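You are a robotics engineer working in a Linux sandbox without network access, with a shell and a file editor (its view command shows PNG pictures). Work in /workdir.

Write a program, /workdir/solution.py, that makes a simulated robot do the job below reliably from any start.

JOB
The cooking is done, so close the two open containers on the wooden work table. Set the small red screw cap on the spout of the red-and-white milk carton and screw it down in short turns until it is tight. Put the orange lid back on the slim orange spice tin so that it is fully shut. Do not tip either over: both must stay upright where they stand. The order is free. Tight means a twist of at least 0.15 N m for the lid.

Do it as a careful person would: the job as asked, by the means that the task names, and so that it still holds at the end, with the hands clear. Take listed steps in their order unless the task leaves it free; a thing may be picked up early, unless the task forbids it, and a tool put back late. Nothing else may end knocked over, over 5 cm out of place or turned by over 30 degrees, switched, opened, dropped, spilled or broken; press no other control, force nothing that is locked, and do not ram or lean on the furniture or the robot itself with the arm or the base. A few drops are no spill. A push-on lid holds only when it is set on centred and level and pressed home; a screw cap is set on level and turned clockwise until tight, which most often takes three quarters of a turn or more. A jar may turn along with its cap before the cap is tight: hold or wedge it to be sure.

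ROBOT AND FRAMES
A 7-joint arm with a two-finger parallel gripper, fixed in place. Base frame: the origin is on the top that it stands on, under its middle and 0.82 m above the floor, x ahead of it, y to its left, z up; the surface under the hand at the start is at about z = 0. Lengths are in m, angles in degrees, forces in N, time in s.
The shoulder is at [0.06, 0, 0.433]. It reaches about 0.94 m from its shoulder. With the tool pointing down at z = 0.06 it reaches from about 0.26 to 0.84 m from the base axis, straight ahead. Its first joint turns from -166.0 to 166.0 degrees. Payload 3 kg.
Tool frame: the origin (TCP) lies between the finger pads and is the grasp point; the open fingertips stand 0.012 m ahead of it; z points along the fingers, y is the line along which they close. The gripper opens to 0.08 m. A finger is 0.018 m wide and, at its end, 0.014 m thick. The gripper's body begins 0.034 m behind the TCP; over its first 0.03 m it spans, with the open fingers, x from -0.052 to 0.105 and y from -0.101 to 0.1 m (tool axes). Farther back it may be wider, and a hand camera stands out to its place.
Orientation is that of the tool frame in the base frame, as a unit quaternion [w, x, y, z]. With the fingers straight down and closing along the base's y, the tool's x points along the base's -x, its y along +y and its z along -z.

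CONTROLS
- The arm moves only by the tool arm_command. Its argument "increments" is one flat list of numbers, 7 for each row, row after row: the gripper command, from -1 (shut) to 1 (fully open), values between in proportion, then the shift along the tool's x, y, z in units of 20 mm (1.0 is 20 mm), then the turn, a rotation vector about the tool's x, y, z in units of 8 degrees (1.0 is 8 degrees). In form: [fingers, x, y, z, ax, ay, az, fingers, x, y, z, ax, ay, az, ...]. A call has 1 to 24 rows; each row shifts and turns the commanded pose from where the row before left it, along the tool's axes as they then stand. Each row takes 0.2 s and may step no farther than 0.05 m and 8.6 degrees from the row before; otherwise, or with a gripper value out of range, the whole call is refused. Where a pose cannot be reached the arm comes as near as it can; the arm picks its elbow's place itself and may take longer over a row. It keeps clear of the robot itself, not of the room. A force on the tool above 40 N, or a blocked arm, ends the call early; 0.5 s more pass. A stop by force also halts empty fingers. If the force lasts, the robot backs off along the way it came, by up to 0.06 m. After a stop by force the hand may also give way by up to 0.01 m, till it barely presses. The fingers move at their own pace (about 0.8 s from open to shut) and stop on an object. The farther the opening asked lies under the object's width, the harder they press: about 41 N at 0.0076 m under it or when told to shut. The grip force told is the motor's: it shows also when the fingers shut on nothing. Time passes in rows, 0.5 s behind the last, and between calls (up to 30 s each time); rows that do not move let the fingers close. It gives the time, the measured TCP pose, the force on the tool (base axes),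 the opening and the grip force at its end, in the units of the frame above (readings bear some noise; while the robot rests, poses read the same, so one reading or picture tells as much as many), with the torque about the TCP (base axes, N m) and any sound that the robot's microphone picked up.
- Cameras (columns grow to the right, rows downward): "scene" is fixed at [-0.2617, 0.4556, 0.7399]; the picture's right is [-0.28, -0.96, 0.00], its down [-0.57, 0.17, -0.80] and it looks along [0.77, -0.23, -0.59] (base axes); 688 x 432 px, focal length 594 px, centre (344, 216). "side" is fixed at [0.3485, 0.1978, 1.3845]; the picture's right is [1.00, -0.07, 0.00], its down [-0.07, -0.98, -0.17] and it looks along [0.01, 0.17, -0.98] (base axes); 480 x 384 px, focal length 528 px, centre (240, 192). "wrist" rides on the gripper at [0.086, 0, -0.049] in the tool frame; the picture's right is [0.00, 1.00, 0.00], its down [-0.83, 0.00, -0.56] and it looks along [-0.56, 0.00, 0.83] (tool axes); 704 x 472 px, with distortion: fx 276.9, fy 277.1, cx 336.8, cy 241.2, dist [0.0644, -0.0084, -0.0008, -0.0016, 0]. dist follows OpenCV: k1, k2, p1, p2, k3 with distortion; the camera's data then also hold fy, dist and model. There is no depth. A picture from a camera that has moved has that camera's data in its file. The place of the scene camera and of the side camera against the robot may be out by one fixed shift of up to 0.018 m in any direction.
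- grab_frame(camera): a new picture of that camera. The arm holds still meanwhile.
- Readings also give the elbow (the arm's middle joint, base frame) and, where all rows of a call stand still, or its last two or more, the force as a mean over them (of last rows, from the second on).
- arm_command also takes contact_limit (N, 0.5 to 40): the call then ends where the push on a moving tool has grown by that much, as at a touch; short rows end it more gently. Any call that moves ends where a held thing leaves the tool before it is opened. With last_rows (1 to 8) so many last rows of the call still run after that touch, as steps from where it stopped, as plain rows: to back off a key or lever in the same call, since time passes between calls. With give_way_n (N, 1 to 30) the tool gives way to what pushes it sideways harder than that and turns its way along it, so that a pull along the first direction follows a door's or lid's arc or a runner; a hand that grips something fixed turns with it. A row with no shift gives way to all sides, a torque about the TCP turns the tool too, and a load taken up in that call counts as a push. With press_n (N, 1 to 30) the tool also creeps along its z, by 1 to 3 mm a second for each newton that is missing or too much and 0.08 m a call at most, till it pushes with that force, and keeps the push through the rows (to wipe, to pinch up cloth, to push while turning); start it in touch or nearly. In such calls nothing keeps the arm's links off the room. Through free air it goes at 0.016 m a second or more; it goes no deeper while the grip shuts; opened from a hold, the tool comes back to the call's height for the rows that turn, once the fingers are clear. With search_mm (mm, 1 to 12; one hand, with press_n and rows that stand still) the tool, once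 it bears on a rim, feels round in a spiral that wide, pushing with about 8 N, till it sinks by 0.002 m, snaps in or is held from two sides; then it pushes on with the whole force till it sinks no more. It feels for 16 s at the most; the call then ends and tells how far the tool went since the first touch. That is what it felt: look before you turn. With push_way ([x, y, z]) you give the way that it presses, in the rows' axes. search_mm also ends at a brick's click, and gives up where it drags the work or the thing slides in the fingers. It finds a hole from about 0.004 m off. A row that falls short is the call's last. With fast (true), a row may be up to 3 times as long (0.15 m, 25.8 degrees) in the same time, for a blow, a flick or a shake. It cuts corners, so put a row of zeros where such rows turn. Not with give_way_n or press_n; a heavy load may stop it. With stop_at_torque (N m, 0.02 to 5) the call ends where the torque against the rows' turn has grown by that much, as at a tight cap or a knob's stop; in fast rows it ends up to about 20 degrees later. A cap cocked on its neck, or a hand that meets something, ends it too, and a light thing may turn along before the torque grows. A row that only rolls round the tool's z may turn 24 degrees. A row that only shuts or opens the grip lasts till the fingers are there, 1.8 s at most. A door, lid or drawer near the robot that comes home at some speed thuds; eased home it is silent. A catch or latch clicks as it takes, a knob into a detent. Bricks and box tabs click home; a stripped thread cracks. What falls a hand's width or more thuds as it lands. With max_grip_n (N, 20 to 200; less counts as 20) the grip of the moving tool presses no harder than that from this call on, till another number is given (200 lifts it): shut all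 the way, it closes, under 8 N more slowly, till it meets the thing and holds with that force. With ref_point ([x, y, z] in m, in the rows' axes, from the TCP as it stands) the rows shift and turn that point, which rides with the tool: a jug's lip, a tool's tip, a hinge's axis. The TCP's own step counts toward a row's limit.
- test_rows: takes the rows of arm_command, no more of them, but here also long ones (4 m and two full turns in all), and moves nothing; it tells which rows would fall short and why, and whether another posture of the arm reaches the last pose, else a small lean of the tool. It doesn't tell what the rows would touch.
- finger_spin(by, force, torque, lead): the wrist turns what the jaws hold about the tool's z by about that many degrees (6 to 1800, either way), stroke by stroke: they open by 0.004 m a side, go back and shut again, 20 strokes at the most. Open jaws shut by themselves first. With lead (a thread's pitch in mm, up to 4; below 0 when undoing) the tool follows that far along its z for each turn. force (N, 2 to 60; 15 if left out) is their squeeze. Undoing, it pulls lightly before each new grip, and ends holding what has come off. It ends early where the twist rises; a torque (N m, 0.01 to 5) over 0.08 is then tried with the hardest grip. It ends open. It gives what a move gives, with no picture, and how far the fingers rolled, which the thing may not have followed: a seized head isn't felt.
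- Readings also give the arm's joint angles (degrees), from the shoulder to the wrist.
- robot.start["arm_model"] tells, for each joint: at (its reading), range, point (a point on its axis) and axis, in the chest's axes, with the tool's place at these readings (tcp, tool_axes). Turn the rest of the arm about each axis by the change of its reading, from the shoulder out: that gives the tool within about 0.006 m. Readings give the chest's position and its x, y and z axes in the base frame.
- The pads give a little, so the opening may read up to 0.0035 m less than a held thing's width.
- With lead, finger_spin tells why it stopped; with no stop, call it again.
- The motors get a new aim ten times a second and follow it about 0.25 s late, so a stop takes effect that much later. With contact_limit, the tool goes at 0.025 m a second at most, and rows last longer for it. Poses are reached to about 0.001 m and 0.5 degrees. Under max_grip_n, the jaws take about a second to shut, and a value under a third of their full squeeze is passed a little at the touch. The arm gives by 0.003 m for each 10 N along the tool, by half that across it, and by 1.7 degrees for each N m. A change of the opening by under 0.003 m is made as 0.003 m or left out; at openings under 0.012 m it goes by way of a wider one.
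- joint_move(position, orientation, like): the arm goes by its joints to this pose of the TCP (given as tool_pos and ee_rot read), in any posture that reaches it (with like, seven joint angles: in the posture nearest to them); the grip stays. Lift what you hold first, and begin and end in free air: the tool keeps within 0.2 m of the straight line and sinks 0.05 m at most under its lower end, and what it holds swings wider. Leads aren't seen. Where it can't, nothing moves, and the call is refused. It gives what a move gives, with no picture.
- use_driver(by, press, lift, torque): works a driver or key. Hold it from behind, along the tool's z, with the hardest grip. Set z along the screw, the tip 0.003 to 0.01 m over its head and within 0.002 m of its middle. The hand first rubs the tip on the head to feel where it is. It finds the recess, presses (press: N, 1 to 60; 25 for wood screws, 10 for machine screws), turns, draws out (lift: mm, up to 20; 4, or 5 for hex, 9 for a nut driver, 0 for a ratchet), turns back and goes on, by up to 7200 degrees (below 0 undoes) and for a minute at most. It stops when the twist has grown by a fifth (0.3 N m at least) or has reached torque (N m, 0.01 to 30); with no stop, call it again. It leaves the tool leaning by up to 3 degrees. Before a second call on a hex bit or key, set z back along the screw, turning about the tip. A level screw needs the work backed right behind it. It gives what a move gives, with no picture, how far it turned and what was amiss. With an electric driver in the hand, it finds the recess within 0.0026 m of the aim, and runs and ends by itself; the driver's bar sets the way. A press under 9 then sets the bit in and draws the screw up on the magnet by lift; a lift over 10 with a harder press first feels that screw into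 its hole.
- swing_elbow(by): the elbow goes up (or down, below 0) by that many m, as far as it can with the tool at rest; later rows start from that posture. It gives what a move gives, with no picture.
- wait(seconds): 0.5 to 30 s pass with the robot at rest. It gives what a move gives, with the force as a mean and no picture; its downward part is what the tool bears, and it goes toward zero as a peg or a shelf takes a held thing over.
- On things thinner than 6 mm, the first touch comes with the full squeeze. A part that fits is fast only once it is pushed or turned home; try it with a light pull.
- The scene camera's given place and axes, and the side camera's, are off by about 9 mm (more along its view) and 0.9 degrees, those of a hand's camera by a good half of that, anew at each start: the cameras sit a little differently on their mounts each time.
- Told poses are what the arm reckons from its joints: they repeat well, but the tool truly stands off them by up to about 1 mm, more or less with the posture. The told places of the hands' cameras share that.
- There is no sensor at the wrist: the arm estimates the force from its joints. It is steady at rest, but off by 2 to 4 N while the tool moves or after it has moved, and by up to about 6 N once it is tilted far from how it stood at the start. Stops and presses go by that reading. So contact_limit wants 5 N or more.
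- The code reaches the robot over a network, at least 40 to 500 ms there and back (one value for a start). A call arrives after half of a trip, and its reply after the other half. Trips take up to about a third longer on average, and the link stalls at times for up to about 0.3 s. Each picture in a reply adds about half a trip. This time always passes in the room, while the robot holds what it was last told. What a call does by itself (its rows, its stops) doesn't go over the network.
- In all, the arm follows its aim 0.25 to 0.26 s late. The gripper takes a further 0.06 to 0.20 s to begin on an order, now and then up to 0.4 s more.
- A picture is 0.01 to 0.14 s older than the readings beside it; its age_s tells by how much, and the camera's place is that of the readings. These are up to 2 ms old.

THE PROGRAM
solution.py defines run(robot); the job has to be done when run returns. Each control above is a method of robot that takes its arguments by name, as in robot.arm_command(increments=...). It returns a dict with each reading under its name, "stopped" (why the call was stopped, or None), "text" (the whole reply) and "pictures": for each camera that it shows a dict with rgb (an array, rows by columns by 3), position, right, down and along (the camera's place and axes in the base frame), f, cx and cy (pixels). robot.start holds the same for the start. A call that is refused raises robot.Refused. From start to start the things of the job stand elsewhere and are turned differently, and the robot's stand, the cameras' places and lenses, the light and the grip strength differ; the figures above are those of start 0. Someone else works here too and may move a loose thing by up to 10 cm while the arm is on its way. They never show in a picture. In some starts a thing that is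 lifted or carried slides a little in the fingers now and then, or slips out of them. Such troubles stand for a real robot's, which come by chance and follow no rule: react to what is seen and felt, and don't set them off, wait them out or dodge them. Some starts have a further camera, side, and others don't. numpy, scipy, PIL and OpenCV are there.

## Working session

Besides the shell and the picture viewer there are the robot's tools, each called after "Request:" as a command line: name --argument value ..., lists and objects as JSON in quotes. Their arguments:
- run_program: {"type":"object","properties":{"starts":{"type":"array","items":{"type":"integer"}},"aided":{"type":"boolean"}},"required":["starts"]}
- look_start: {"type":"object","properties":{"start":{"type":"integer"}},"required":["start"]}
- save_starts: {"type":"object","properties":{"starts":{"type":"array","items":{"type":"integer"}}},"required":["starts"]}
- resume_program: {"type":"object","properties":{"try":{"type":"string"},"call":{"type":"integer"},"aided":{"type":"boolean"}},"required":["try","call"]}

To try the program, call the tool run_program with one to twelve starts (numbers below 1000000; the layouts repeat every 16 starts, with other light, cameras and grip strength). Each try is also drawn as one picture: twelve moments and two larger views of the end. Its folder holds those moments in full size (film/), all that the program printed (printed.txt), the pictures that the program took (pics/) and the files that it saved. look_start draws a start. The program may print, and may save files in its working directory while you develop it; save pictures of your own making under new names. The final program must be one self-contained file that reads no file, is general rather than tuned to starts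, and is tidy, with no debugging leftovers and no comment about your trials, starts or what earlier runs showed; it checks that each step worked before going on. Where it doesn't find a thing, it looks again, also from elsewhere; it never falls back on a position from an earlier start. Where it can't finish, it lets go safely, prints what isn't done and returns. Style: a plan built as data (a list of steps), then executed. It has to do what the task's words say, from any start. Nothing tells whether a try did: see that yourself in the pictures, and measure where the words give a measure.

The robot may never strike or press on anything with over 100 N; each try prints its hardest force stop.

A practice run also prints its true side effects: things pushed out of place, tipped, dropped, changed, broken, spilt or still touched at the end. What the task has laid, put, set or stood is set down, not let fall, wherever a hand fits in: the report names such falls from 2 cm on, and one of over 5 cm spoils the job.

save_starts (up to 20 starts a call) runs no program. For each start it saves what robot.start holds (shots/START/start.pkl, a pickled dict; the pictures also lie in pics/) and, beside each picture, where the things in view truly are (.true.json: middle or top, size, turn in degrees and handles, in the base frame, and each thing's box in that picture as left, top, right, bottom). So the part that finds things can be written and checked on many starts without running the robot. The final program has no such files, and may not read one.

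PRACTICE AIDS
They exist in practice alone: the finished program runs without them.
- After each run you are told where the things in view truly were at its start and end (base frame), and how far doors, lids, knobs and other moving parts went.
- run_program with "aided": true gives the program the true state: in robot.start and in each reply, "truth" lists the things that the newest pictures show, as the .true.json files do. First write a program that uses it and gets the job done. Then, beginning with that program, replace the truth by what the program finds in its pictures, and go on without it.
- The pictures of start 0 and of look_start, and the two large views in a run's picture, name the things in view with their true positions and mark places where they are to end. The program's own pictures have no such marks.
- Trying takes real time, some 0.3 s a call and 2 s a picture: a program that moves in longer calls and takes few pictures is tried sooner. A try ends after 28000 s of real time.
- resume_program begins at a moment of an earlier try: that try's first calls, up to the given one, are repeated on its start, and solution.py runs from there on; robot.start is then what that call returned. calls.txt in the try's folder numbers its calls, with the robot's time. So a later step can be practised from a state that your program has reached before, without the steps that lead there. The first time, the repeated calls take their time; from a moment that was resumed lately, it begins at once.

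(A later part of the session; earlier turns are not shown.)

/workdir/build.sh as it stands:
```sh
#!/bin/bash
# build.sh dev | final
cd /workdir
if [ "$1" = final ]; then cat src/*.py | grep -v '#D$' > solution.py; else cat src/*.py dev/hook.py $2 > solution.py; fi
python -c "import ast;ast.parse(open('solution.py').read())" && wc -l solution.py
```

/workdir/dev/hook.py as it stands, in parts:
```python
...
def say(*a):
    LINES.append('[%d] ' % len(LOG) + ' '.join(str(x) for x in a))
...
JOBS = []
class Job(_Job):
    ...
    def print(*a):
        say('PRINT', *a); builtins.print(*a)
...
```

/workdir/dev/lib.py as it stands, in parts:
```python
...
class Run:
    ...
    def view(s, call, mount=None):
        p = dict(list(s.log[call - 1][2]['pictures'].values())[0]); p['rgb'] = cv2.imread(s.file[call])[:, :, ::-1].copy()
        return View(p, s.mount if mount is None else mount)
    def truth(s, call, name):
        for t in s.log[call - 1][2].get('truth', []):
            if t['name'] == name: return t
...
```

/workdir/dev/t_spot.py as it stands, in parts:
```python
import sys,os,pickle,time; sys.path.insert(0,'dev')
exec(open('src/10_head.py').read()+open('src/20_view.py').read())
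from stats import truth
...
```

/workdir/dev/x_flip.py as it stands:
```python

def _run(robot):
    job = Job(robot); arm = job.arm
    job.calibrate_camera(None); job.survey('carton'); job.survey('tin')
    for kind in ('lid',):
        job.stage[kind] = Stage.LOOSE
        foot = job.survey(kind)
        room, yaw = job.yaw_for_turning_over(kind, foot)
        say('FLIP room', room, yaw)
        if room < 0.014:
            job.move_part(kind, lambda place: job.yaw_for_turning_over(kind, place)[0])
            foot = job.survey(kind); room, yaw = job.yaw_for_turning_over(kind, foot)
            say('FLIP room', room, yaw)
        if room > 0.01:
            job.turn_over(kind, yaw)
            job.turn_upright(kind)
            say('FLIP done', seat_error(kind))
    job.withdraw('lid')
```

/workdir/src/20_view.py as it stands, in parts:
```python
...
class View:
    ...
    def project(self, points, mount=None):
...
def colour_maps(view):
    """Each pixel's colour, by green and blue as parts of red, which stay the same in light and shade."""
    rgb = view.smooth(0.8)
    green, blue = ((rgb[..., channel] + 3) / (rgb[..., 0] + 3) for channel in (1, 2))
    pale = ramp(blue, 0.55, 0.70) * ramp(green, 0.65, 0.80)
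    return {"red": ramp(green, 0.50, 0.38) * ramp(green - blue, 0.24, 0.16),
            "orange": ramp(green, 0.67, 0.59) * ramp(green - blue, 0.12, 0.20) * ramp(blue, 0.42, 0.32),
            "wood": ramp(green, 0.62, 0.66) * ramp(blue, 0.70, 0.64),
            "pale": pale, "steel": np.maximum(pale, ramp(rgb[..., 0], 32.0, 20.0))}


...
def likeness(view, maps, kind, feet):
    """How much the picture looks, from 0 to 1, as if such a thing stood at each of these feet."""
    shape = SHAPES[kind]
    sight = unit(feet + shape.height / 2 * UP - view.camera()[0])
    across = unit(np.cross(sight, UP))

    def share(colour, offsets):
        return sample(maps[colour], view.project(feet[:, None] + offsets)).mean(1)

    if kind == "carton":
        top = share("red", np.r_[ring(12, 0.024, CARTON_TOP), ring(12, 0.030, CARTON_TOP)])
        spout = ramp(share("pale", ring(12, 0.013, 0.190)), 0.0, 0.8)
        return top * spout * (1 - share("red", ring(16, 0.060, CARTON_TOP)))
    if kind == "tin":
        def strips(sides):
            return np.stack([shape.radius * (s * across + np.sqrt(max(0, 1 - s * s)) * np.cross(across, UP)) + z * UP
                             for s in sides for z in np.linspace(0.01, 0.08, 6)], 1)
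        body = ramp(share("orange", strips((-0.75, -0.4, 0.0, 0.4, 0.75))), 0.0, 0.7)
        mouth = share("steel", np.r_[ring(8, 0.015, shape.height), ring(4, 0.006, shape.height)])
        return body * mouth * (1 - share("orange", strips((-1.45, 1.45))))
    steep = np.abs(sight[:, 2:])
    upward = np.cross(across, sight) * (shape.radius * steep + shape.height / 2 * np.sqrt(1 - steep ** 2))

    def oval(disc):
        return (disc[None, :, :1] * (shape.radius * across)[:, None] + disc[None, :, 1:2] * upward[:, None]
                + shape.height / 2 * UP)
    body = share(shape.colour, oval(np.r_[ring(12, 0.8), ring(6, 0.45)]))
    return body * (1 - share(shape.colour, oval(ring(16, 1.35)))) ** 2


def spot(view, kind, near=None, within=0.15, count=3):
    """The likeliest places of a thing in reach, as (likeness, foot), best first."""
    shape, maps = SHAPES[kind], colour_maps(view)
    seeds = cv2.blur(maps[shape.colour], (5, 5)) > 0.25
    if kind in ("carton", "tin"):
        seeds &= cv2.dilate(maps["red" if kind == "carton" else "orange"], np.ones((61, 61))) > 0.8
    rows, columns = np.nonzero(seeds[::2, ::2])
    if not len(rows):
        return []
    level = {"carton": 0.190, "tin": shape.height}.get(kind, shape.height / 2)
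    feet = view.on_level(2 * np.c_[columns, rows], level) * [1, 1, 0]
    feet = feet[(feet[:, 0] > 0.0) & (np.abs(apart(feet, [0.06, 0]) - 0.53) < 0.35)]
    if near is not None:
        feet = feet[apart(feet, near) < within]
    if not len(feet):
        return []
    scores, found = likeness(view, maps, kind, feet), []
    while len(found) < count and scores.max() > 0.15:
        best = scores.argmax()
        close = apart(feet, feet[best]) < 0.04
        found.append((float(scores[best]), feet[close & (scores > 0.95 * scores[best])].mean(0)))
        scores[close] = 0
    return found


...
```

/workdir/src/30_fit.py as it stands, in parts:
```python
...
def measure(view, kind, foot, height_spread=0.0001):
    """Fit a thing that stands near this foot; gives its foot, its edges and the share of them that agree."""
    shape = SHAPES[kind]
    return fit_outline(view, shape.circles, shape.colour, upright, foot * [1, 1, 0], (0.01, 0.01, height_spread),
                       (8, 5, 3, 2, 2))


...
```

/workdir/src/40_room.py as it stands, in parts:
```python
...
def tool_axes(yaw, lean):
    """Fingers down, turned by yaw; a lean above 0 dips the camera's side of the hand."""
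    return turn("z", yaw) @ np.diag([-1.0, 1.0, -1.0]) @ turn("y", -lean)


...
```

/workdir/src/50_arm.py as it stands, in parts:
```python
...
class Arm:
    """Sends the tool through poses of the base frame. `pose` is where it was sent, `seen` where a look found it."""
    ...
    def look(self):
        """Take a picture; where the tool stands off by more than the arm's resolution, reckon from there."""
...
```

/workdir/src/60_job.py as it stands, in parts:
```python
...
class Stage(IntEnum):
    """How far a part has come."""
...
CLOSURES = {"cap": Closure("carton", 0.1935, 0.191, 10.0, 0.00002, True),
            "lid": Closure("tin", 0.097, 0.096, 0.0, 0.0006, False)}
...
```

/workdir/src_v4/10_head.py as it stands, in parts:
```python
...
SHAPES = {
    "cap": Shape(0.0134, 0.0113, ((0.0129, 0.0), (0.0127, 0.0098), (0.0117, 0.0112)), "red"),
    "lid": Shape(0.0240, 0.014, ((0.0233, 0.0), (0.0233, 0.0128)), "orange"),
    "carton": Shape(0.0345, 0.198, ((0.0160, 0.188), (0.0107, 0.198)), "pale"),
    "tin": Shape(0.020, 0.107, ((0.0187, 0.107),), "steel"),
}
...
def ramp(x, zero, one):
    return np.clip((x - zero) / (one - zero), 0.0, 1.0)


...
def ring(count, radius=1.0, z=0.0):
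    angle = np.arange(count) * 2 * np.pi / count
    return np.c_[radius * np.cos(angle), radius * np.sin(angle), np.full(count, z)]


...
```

View /workdir/v/a.png

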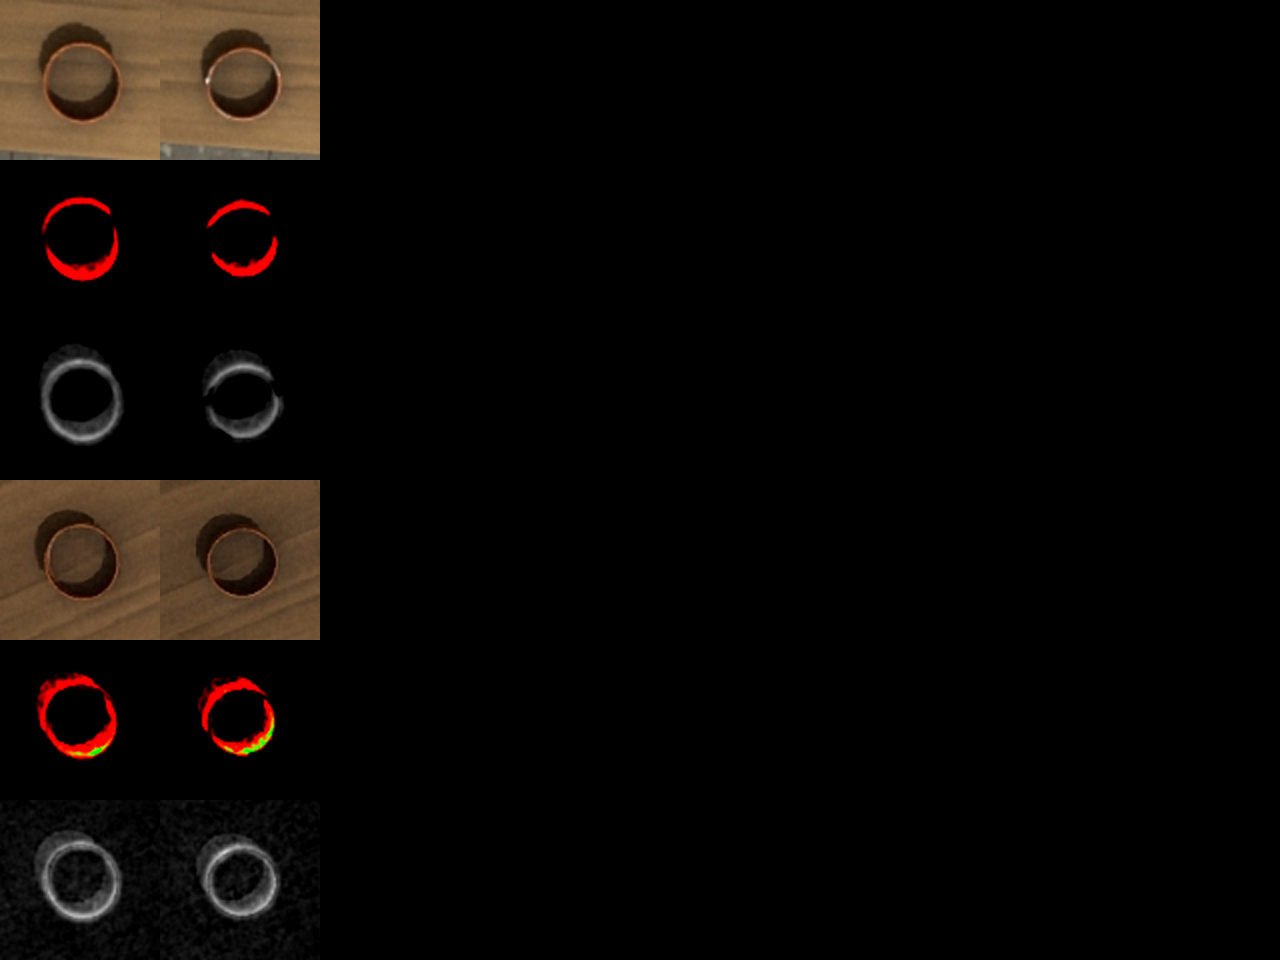

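```bash
cd /workdir && python - <<'EOF'
p='src/20_view.py'
s=open(p).read()
s=s.replace('''    body = share(shape.colour, oval(np.r_[ring(12, 0.8), ring(6, 0.45)]))
    return body * (1 - share(shape.colour, oval(ring(16, 1.35)))) ** 2
''','''    body = share(shape.colour, oval(np.r_[ring(12, 0.8), ring(6, 0.45)]))
    if kind == "lid":       # of an overturned lid, only the rim shows
        body = np.maximum(body, 0.9 * share("orange", ring(24, shape.radius - 0.001, shape.height)))
    return body * (1 - share(shape.colour, oval(ring(16, 1.35)))) ** 2
''')
s=s.replace('''np.ones((61, 61))) > 0.8
''','''np.ones((61, 61))) > 0.8
    elif kind == "lid":
        seeds = cv2.morphologyEx(seeds.astype(np.uint8), cv2.MORPH_CLOSE, np.ones((61, 61)))
''')
open(p,'w').write(s)
EOF
python - <<'EOF'
import sys,time; sys.path.insert(0,'dev')
from lib import *
for name in ('028_start2','028_start5'):
    r=Run(name)
    calls=[c for c in r.file if r.truth(c,'cinnamon tin lid') and r.truth(c,'cinnamon tin lid').get('tilt',0)>175]
    tc=np.array(r.truth(calls[0],'cinnamon tin lid')['centre'])
    for c in [c for c in r.file if c>=calls[0]]:
        v=r.view(c); t0=time.time()
        px=v.project(tc)
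        out=[]
        for sc,g in spot(v,'lid'):
            f,_,a=measure(v,'lid',g)
            out.append('%.2f/%.2f e%s'%(sc,a,np.round((f-tc)[:2]*1000,1)))
        print(name,c,px.round(),np.linalg.norm(v.told_place-tc).round(2),out,round(time.time()-t0,2))
EOF
```

```text
028_start2 86 [322. 166.] 0.36 ['0.54/0.79 e[-0.1 -0.4]'] 0.04
028_start2 87 [322. 166.] 0.36 ['0.55/0.75 e[-0.1 -0.4]'] 0.03
028_start2 89 [355. 166.] 0.36 ['0.54/0.77 e[ 0.4 -0.3]'] 0.03
028_start2 91 [355. 198.] 0.37 ['0.51/0.27 e[178.2 -65.4]', '0.44/0.71 e[ 0.5 -0.8]'] 0.05
028_start2 93 [339. 278.] 0.56 ['0.62/0.83 e[-4.   0.9]', '0.58/0.38 e[172.3 -60.8]', '0.41/0.43 e[203.9 -43.8]'] 0.06
028_start2 95 [378. 275.] 0.57 ['0.66/0.89 e[-3.8  0.9]', '0.62/0.52 e[182.  -55.9]', '0.33/0.34 e[204.9 -38.1]'] 0.06
028_start2 97 [408. 271.] 0.57 ['0.65/0.91 e[-3.9  1.1]', '0.59/0.42 e[179.4 -49.4]', '0.43/0.36 e[200.4 -38.1]'] 0.05
028_start2 99 [187. 288.] 0.64 ['0.73/0.87 e[-5.9  0.7]', '0.57/0.37 e[182.3 -53.1]', '0.51/0.35 e[233.4 -38.6]'] 0.05
028_start2 101 [ 85. 244.] 0.69 ['0.85/0.98 e[-7.2  0.8]', '0.28/0.20 e[-164.8  -36.7]', '0.20/0.17 e[-50.6  -8.4]'] 0.06
028_start2 104 [489. 283.] 0.64 ['0.75/0.97 e[-4.   2.9]', '0.65/0.39 e[207.9 -19.4]', '0.39/0.24 e[ 395.7 -785.4]'] 0.07
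028_start2 105 [489. 283.] 0.64 ['0.76/0.92 e[-4.   2.7]', '0.64/0.37 e[208.1 -20. ]', '0.40/0.14 e[-177.3 -594.2]'] 0.08
028_start2 108 [671. 186.] 0.73 ['0.79/0.90 e[-3.9  5.6]', '0.50/0.25 e[ 362.6 -727.9]', '0.47/0.42 e[ 281.5 -700.4]'] 0.07
028_start2 109 [671. 186.] 0.73 ['0.79/0.92 e[-3.8  5.6]', '0.59/0.29 e[ 363.3 -727.9]', '0.43/0.26 e[ 441.  -682.7]'] 0.07
028_start5 64 [318. 170.] 0.36 ['0.66/0.73 e[ 0.9 -1.4]', '0.61/0.25 e[155.7  -1.7]', '0.30/0.39 e[179.3  15.8]'] 0.06
028_start5 65 [318. 170.] 0.36 ['0.68/0.70 e[ 0.7 -1.5]', '0.66/0.42 e[157.9  -0.5]', '0.28/0.14 e[-223.  -206.2]'] 0.06
028_start5 67 [349. 170.] 0.36 ['0.58/0.70 e[ 0.7 -0.7]', '0.53/0.38 e[170.   13.2]', '0.25/0.00 e[-229.1 -198.4]'] 0.06
028_start5 69 [349. 200.] 0.37 ['0.60/0.84 e[ 1.  -0.7]', '0.54/0.37 e[156.9   4.7]', '0.37/0.15 e[-226.7 -203.6]'] 0.06
028_start5 71 [338. 260.] 0.54 ['0.79/0.85 e[ 0.3 -3.6]', '0.58/0.30 e[197.7  24.9]', '0.47/0.27 e[159.   -2.9]'] 0.06
028_start5 73 [331. 260.] 0.54 ['0.78/0.73 e[ 0.7 -3.5]', '0.56/0.40 e[188.1  17.2]', '0.49/0.51 e[163.8   2.4]'] 0.06
028_start5 75 [378. 258.] 0.55 ['0.76/0.77 e[ 1.2 -3.5]', '0.53/0.39 e[196.5  32.8]', '0.45/0.18 e[-230.7 -208.2]'] 0.06
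028_start5 77 [193. 271.] 0.62 ['0.85/0.88 e[ 0.1 -6. ]', '0.64/0.37 e[211.9  16.2]', '0.62/0.34 e[160.3  -6.2]'] 0.06
028_start5 79 [ 76. 213.] 0.68 ['0.86/0.93 e[-0.4 -6.8]', '0.42/0.14 e[-157.3    8.8]', '0.36/0.35 e[-187.6  -20.8]'] 0.06
028_start5 81 [477. 266.] 0.62 ['0.78/0.87 e[ 2.8 -3.3]', '0.55/0.15 e[ 368.5 -724.2]', '0.54/0.17 e[-207.9 -550.9]'] 0.1
028_start5 84 [641. 175.] 0.71 ['0.75/0.93 e[ 4.5 -1.9]', '0.69/0.27 e[ 448.6 -690.6]', '0.69/0.48 e[157.5   2. ]'] 0.09
028_start5 85 [641. 175.] 0.71 ['0.76/0.90 e[ 4.7 -1.9]', '0.71/0.45 e[156.9   2.9]', '0.69/0.41 e[201.5  78.8]'] 0.09
```

```bash
cd /workdir && python - <<'EOF'
p='src/20_view.py'
s=open(p).read()
s=s.replace('''        body = np.maximum(body, 0.9 * share("orange", ring(24, shape.radius - 0.001, shape.height)))
''','''        rim = ramp(share("orange", ring(24, shape.radius - 0.001, shape.height)), 0.3, 0.8)
        body = np.maximum(body, 0.9 * rim * share("wood", ring(8, 0.006, shape.height / 2)))
''')
open(p,'w').write(s)
EOF
cat > dev/t_ring.py <<'EOF'
import sys,time; sys.path.insert(0,'dev')
from lib import *
for name in ('028_start2','028_start5'):
    r=Run(name)
    calls=[c for c in r.file if r.truth(c,'cinnamon tin lid') and r.truth(c,'cinnamon tin lid').get('tilt',0)>175]
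    tc=np.array(r.truth(calls[0],'cinnamon tin lid')['centre'])
    for c in [c for c in r.file if c>=calls[0]]:
        v=r.view(c); t0=time.time()
        px=v.project(tc)
        out=[]
        for sc,g in spot(v,'lid'):
            f,_,a=measure(v,'lid',g)
            out.append('%.2f/%.2f e%s'%(sc,a,np.round((f-tc)[:2]*1000,1)))
        print(name,c,px.round(),np.linalg.norm(v.told_place-tc).round(2),out,round(time.time()-t0,2))
EOF
python dev/t_ring.py
```

```text
028_start2 86 [322. 166.] 0.36 ['0.53/0.79 e[-0.1 -0.4]'] 0.03
028_start2 87 [322. 166.] 0.36 ['0.56/0.75 e[-0.1 -0.4]'] 0.03
028_start2 89 [355. 166.] 0.36 ['0.53/0.77 e[ 0.4 -0.3]'] 0.03
028_start2 91 [355. 198.] 0.37 ['0.51/0.27 e[178.2 -65.4]', '0.39/0.71 e[ 0.5 -0.8]'] 0.04
028_start2 93 [339. 278.] 0.56 ['0.70/0.83 e[-4.   0.9]', '0.58/0.38 e[172.3 -60.8]', '0.41/0.43 e[203.9 -43.8]'] 0.06
028_start2 95 [378. 275.] 0.57 ['0.78/0.89 e[-3.8  0.9]', '0.62/0.52 e[182.  -55.9]', '0.33/0.34 e[204.9 -38.1]'] 0.06
028_start2 97 [408. 271.] 0.57 ['0.75/0.91 e[-3.9  1.1]', '0.59/0.42 e[179.4 -49.4]', '0.43/0.36 e[200.4 -38.1]'] 0.06
028_start2 99 [187. 288.] 0.64 ['0.90/0.87 e[-5.9  0.7]', '0.57/0.37 e[182.3 -53.1]', '0.51/0.35 e[233.4 -38.6]'] 0.05
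028_start2 101 [ 85. 244.] 0.69 ['0.90/0.98 e[-7.2  0.8]', '0.28/0.20 e[-164.8  -36.7]', '0.17/0.22 e[-50.3  -1.4]'] 0.05
028_start2 104 [489. 283.] 0.64 ['0.90/0.97 e[-4.   2.9]', '0.65/0.39 e[207.9 -19.4]', '0.39/0.24 e[ 395.7 -785.4]'] 0.07
028_start2 105 [489. 283.] 0.64 ['0.90/0.92 e[-4.   2.7]', '0.64/0.37 e[208.1 -20. ]', '0.40/0.14 e[-177.3 -594.2]'] 0.07
028_start2 108 [671. 186.] 0.73 ['0.90/0.89 e[-3.9  5.6]', '0.50/0.25 e[ 362.6 -727.9]', '0.47/0.42 e[ 281.5 -700.4]'] 0.07
028_start2 109 [671. 186.] 0.73 ['0.90/0.90 e[-3.8  5.7]', '0.59/0.29 e[ 363.3 -727.9]', '0.43/0.26 e[ 441.  -682.7]'] 0.06
028_start5 64 [318. 170.] 0.36 ['0.79/0.73 e[ 0.9 -1.4]', '0.61/0.25 e[155.7  -1.7]', '0.30/0.39 e[179.3  15.8]'] 0.06
028_start5 65 [318. 170.] 0.36 ['0.82/0.72 e[ 0.8 -1.5]', '0.66/0.42 e[157.9  -0.5]', '0.28/0.14 e[-223.  -206.2]'] 0.06
028_start5 67 [349. 170.] 0.36 ['0.62/0.70 e[ 0.7 -0.7]', '0.53/0.38 e[170.   13.2]', '0.25/0.00 e[-229.1 -198.4]'] 0.06
028_start5 69 [349. 200.] 0.37 ['0.66/0.84 e[ 1.  -0.7]', '0.54/0.37 e[156.9   4.7]', '0.37/0.15 e[-226.7 -203.6]'] 0.08
028_start5 71 [338. 260.] 0.54 ['0.90/0.85 e[ 0.3 -3.6]', '0.58/0.30 e[197.7  24.9]', '0.47/0.27 e[159.   -2.9]'] 0.07
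028_start5 73 [331. 260.] 0.54 ['0.90/0.73 e[ 0.7 -3.5]', '0.56/0.40 e[188.1  17.2]', '0.49/0.51 e[163.8   2.4]'] 0.06
028_start5 75 [378. 258.] 0.55 ['0.90/0.77 e[ 1.2 -3.5]', '0.53/0.39 e[196.5  32.8]', '0.45/0.18 e[-230.7 -208.2]'] 0.06
028_start5 77 [193. 271.] 0.62 ['0.90/0.88 e[ 0.1 -6. ]', '0.64/0.37 e[211.9  16.2]', '0.62/0.34 e[160.3  -6.2]'] 0.06
028_start5 79 [ 76. 213.] 0.68 ['0.90/0.93 e[-0.4 -6.7]', '0.42/0.14 e[-157.3    8.8]', '0.36/0.35 e[-187.6  -20.8]'] 0.06
028_start5 81 [477. 266.] 0.62 ['0.90/0.87 e[ 2.8 -3.3]', '0.55/0.15 e[ 368.5 -724.2]', '0.54/0.17 e[-207.9 -550.9]'] 0.1
028_start5 84 [641. 175.] 0.71 ['0.90/0.92 e[ 4.5 -1.9]', '0.69/0.27 e[ 448.6 -690.6]', '0.69/0.48 e[157.5   2. ]'] 0.1
028_start5 85 [641. 175.] 0.71 ['0.90/0.89 e[ 4.7 -2. ]', '0.71/0.45 e[156.9   2.9]', '0.69/0.41 e[201.5  78.8]'] 0.1
```

```bash
cd /workdir && python - <<'EOF'
p='src/20_view.py'
s=open(p).read()
s=s.replace('''        rim = ramp(share("orange", ring(24, shape.radius - 0.001, shape.height)), 0.3, 0.8)
''','''        rim = ramp(share("by orange", ring(24, shape.radius - 0.001, shape.height)), 0.4, 0.85)
''')
s=s.replace('''    return {"red": ramp(green, 0.50, 0.38) * ramp(green - blue, 0.24, 0.16),
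            "orange": ramp(green, 0.67, 0.59) * ramp(green - blue, 0.12, 0.20) * ramp(blue, 0.42, 0.32),
''','''    orange = ramp(green, 0.67, 0.59) * ramp(green - blue, 0.12, 0.20) * ramp(blue, 0.42, 0.32)
    return {"red": ramp(green, 0.50, 0.38) * ramp(green - blue, 0.24, 0.16),
            "orange": orange, "by orange": cv2.dilate(orange, np.ones((3, 3))),
''')
open(p,'w').write(s)
EOF
python dev/t_ring.py | cut -c1-150; ./build.sh dev dev/x_flip.py; cat runs/028_start2/calls.txt | sed -n 78,86p | cut -c1-150
```

```text
028_start2 86 [322. 166.] 0.36 ['0.90/0.79 e[-0.1 -0.4]'] 0.03
028_start2 87 [322. 166.] 0.36 ['0.90/0.75 e[-0.1 -0.4]'] 0.03
028_start2 89 [355. 166.] 0.36 ['0.83/0.77 e[ 0.4 -0.3]'] 0.03
028_start2 91 [355. 198.] 0.37 ['0.74/0.71 e[ 0.5 -0.8]', '0.51/0.27 e[178.2 -65.4]'] 0.05
028_start2 93 [339. 278.] 0.56 ['0.90/0.83 e[-4.   0.9]', '0.58/0.38 e[172.3 -60.8]', '0.41/0.43 e[203.9 -43.8]'] 0.06
028_start2 95 [378. 275.] 0.57 ['0.90/0.90 e[-3.8  0.9]', '0.62/0.52 e[182.  -55.9]', '0.33/0.34 e[204.9 -38.1]'] 0.06
028_start2 97 [408. 271.] 0.57 ['0.90/0.89 e[-3.9  1.2]', '0.59/0.42 e[179.4 -49.4]', '0.43/0.36 e[200.4 -38.1]'] 0.06
028_start2 99 [187. 288.] 0.64 ['0.90/0.87 e[-5.9  0.6]', '0.57/0.37 e[182.3 -53.1]', '0.51/0.35 e[233.4 -38.6]'] 0.07
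028_start2 101 [ 85. 244.] 0.69 ['0.90/0.98 e[-7.2  0.8]', '0.28/0.20 e[-164.8  -36.7]', '0.17/0.22 e[-50.3  -1.4]'] 0.06
028_start2 104 [489. 283.] 0.64 ['0.90/0.97 e[-4.   2.8]', '0.65/0.39 e[207.9 -19.4]', '0.39/0.24 e[ 395.7 -785.4]'] 0.08
028_start2 105 [489. 283.] 0.64 ['0.90/0.92 e[-4.   2.7]', '0.64/0.37 e[208.1 -20. ]', '0.40/0.14 e[-177.3 -594.2]'] 0.08
028_start2 108 [671. 186.] 0.73 ['0.90/0.90 e[-3.9  5.6]', '0.50/0.25 e[ 362.6 -727.9]', '0.47/0.42 e[ 281.5 -700.4]'] 0.08
028_start2 109 [671. 186.] 0.73 ['0.90/0.91 e[-3.8  5.6]', '0.59/0.29 e[ 363.3 -727.9]', '0.43/0.26 e[ 441.  -682.7]'] 0.07
028_start5 64 [318. 170.] 0.36 ['0.90/0.71 e[ 0.9 -1.4]', '0.61/0.25 e[155.7  -1.7]', '0.30/0.39 e[179.3  15.8]'] 0.07
028_start5 65 [318. 170.] 0.36 ['0.90/0.71 e[ 0.7 -1.5]', '0.66/0.42 e[157.9  -0.5]', '0.28/0.14 e[-223.  -206.2]'] 0.08
028_start5 67 [349. 170.] 0.36 ['0.90/0.68 e[ 0.7 -0.7]', '0.53/0.38 e[170.   13.2]', '0.25/0.00 e[-229.1 -198.4]'] 0.1
028_start5 69 [349. 200.] 0.37 ['0.90/0.84 e[ 1.  -0.7]', '0.54/0.37 e[156.9   4.7]', '0.37/0.15 e[-226.7 -203.6]'] 0.08
028_start5 71 [338. 260.] 0.54 ['0.90/0.85 e[ 0.3 -3.6]', '0.58/0.30 e[197.7  24.9]', '0.47/0.27 e[159.   -2.9]'] 0.08
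028_start5 73 [331. 260.] 0.54 ['0.90/0.72 e[ 0.7 -3.5]', '0.56/0.40 e[188.1  17.2]', '0.49/0.51 e[163.8   2.4]'] 0.07
028_start5 75 [378. 258.] 0.55 ['0.90/0.77 e[ 1.1 -3.5]', '0.53/0.39 e[196.5  32.8]', '0.45/0.18 e[-230.7 -208.2]'] 0.07
028_start5 77 [193. 271.] 0.62 ['0.90/0.88 e[ 0.1 -6. ]', '0.64/0.37 e[211.9  16.2]', '0.62/0.34 e[160.3  -6.2]'] 0.06
028_start5 79 [ 76. 213.] 0.68 ['0.90/0.93 e[-0.4 -6.8]', '0.42/0.14 e[-157.3    8.8]', '0.36/0.35 e[-187.6  -20.8]'] 0.06
028_start5 81 [477. 266.] 0.62 ['0.90/0.87 e[ 2.8 -3.3]', '0.55/0.15 e[ 368.5 -724.2]', '0.54/0.17 e[-207.9 -550.9]'] 0.11
028_start5 84 [641. 175.] 0.71 ['0.90/0.93 e[ 4.5 -1.9]', '0.69/0.27 e[ 448.6 -690.6]', '0.69/0.48 e[157.5   2. ]'] 0.1
028_start5 85 [641. 175.] 0.71 ['0.90/0.91 e[ 4.7 -1.9]', '0.71/0.45 e[156.9   2.9]', '0.69/0.41 e[201.5  78.8]'] 0.1
1466 solution.py
78 120.1 s arm_command
79 122.4 s arm_command
80 122.7 s grab_frame
81 123.1 s grab_frame
82 125.1 s arm_command
83 128.2 s arm_command
84 130.4 s arm_command
85 131.8 s swing_elbow
86 132.1 s grab_frame
```

```bash
cd /workdir && cat > dev/x_drop.py <<'EOF'

# practice only: lets each part fall once at a random point of its way, to exercise the recovery
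_send = Arm.send
DROP = {}
def send(self, poses, **options):
    job = JOBS[-1] if JOBS else None
    kind = job and next((k for k in CLOSURES if job.stage[k] == Stage.HELD), None)
    if kind and kind not in job.table.feet and self.opening == 0 and len(poses) > 1:
        rng = np.random.default_rng(int(abs(self.pose[0]) * 1e7) % 100000)
        left = DROP.setdefault(kind, int(rng.integers(4, 27)))
        if 0 <= left < len(poses) or (left >= 0 and poses[-1][2] < poses[0][2] - 0.005):
            left = min(left, len(poses) - 1)
            DROP[kind] = -1
            rows, pose, axes = [], self.pose, self.axes
            todo = list(poses[max(0, left - 20):left + 3]) if left <= 20 else None
            for i, p in enumerate(todo):
                a = tool_axes(*p[3:])
                rows += [(2 * SHAPES[kind].radius + 0.006) / 0.04 - 1 if i >= left else -1, *((p - pose)[:3] @ axes / 0.02), *(Rotation.from_matrix(axes.T @ a).as_rotvec(degrees=True) / 8)]
                pose, axes = p, a
            self.robot.arm_command(increments=[round(float(x), 5) for x in rows])
            self.pose, self.axes = pose, axes
            say('   FORCED DROP', kind, 'at', poses[left])
            _send(self, [pose], max_grip_n=200)
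            self.reading = dict(self.reading, stopped='the held thing left the tool')
            self.look()
            return False
        if left >= 0: DROP[kind] = left - len(poses)
    return _send(self, poses, **options)
Arm.send = send
EOF
./build.sh dev dev/x_drop.py
```

```text
1477 solution.py
```

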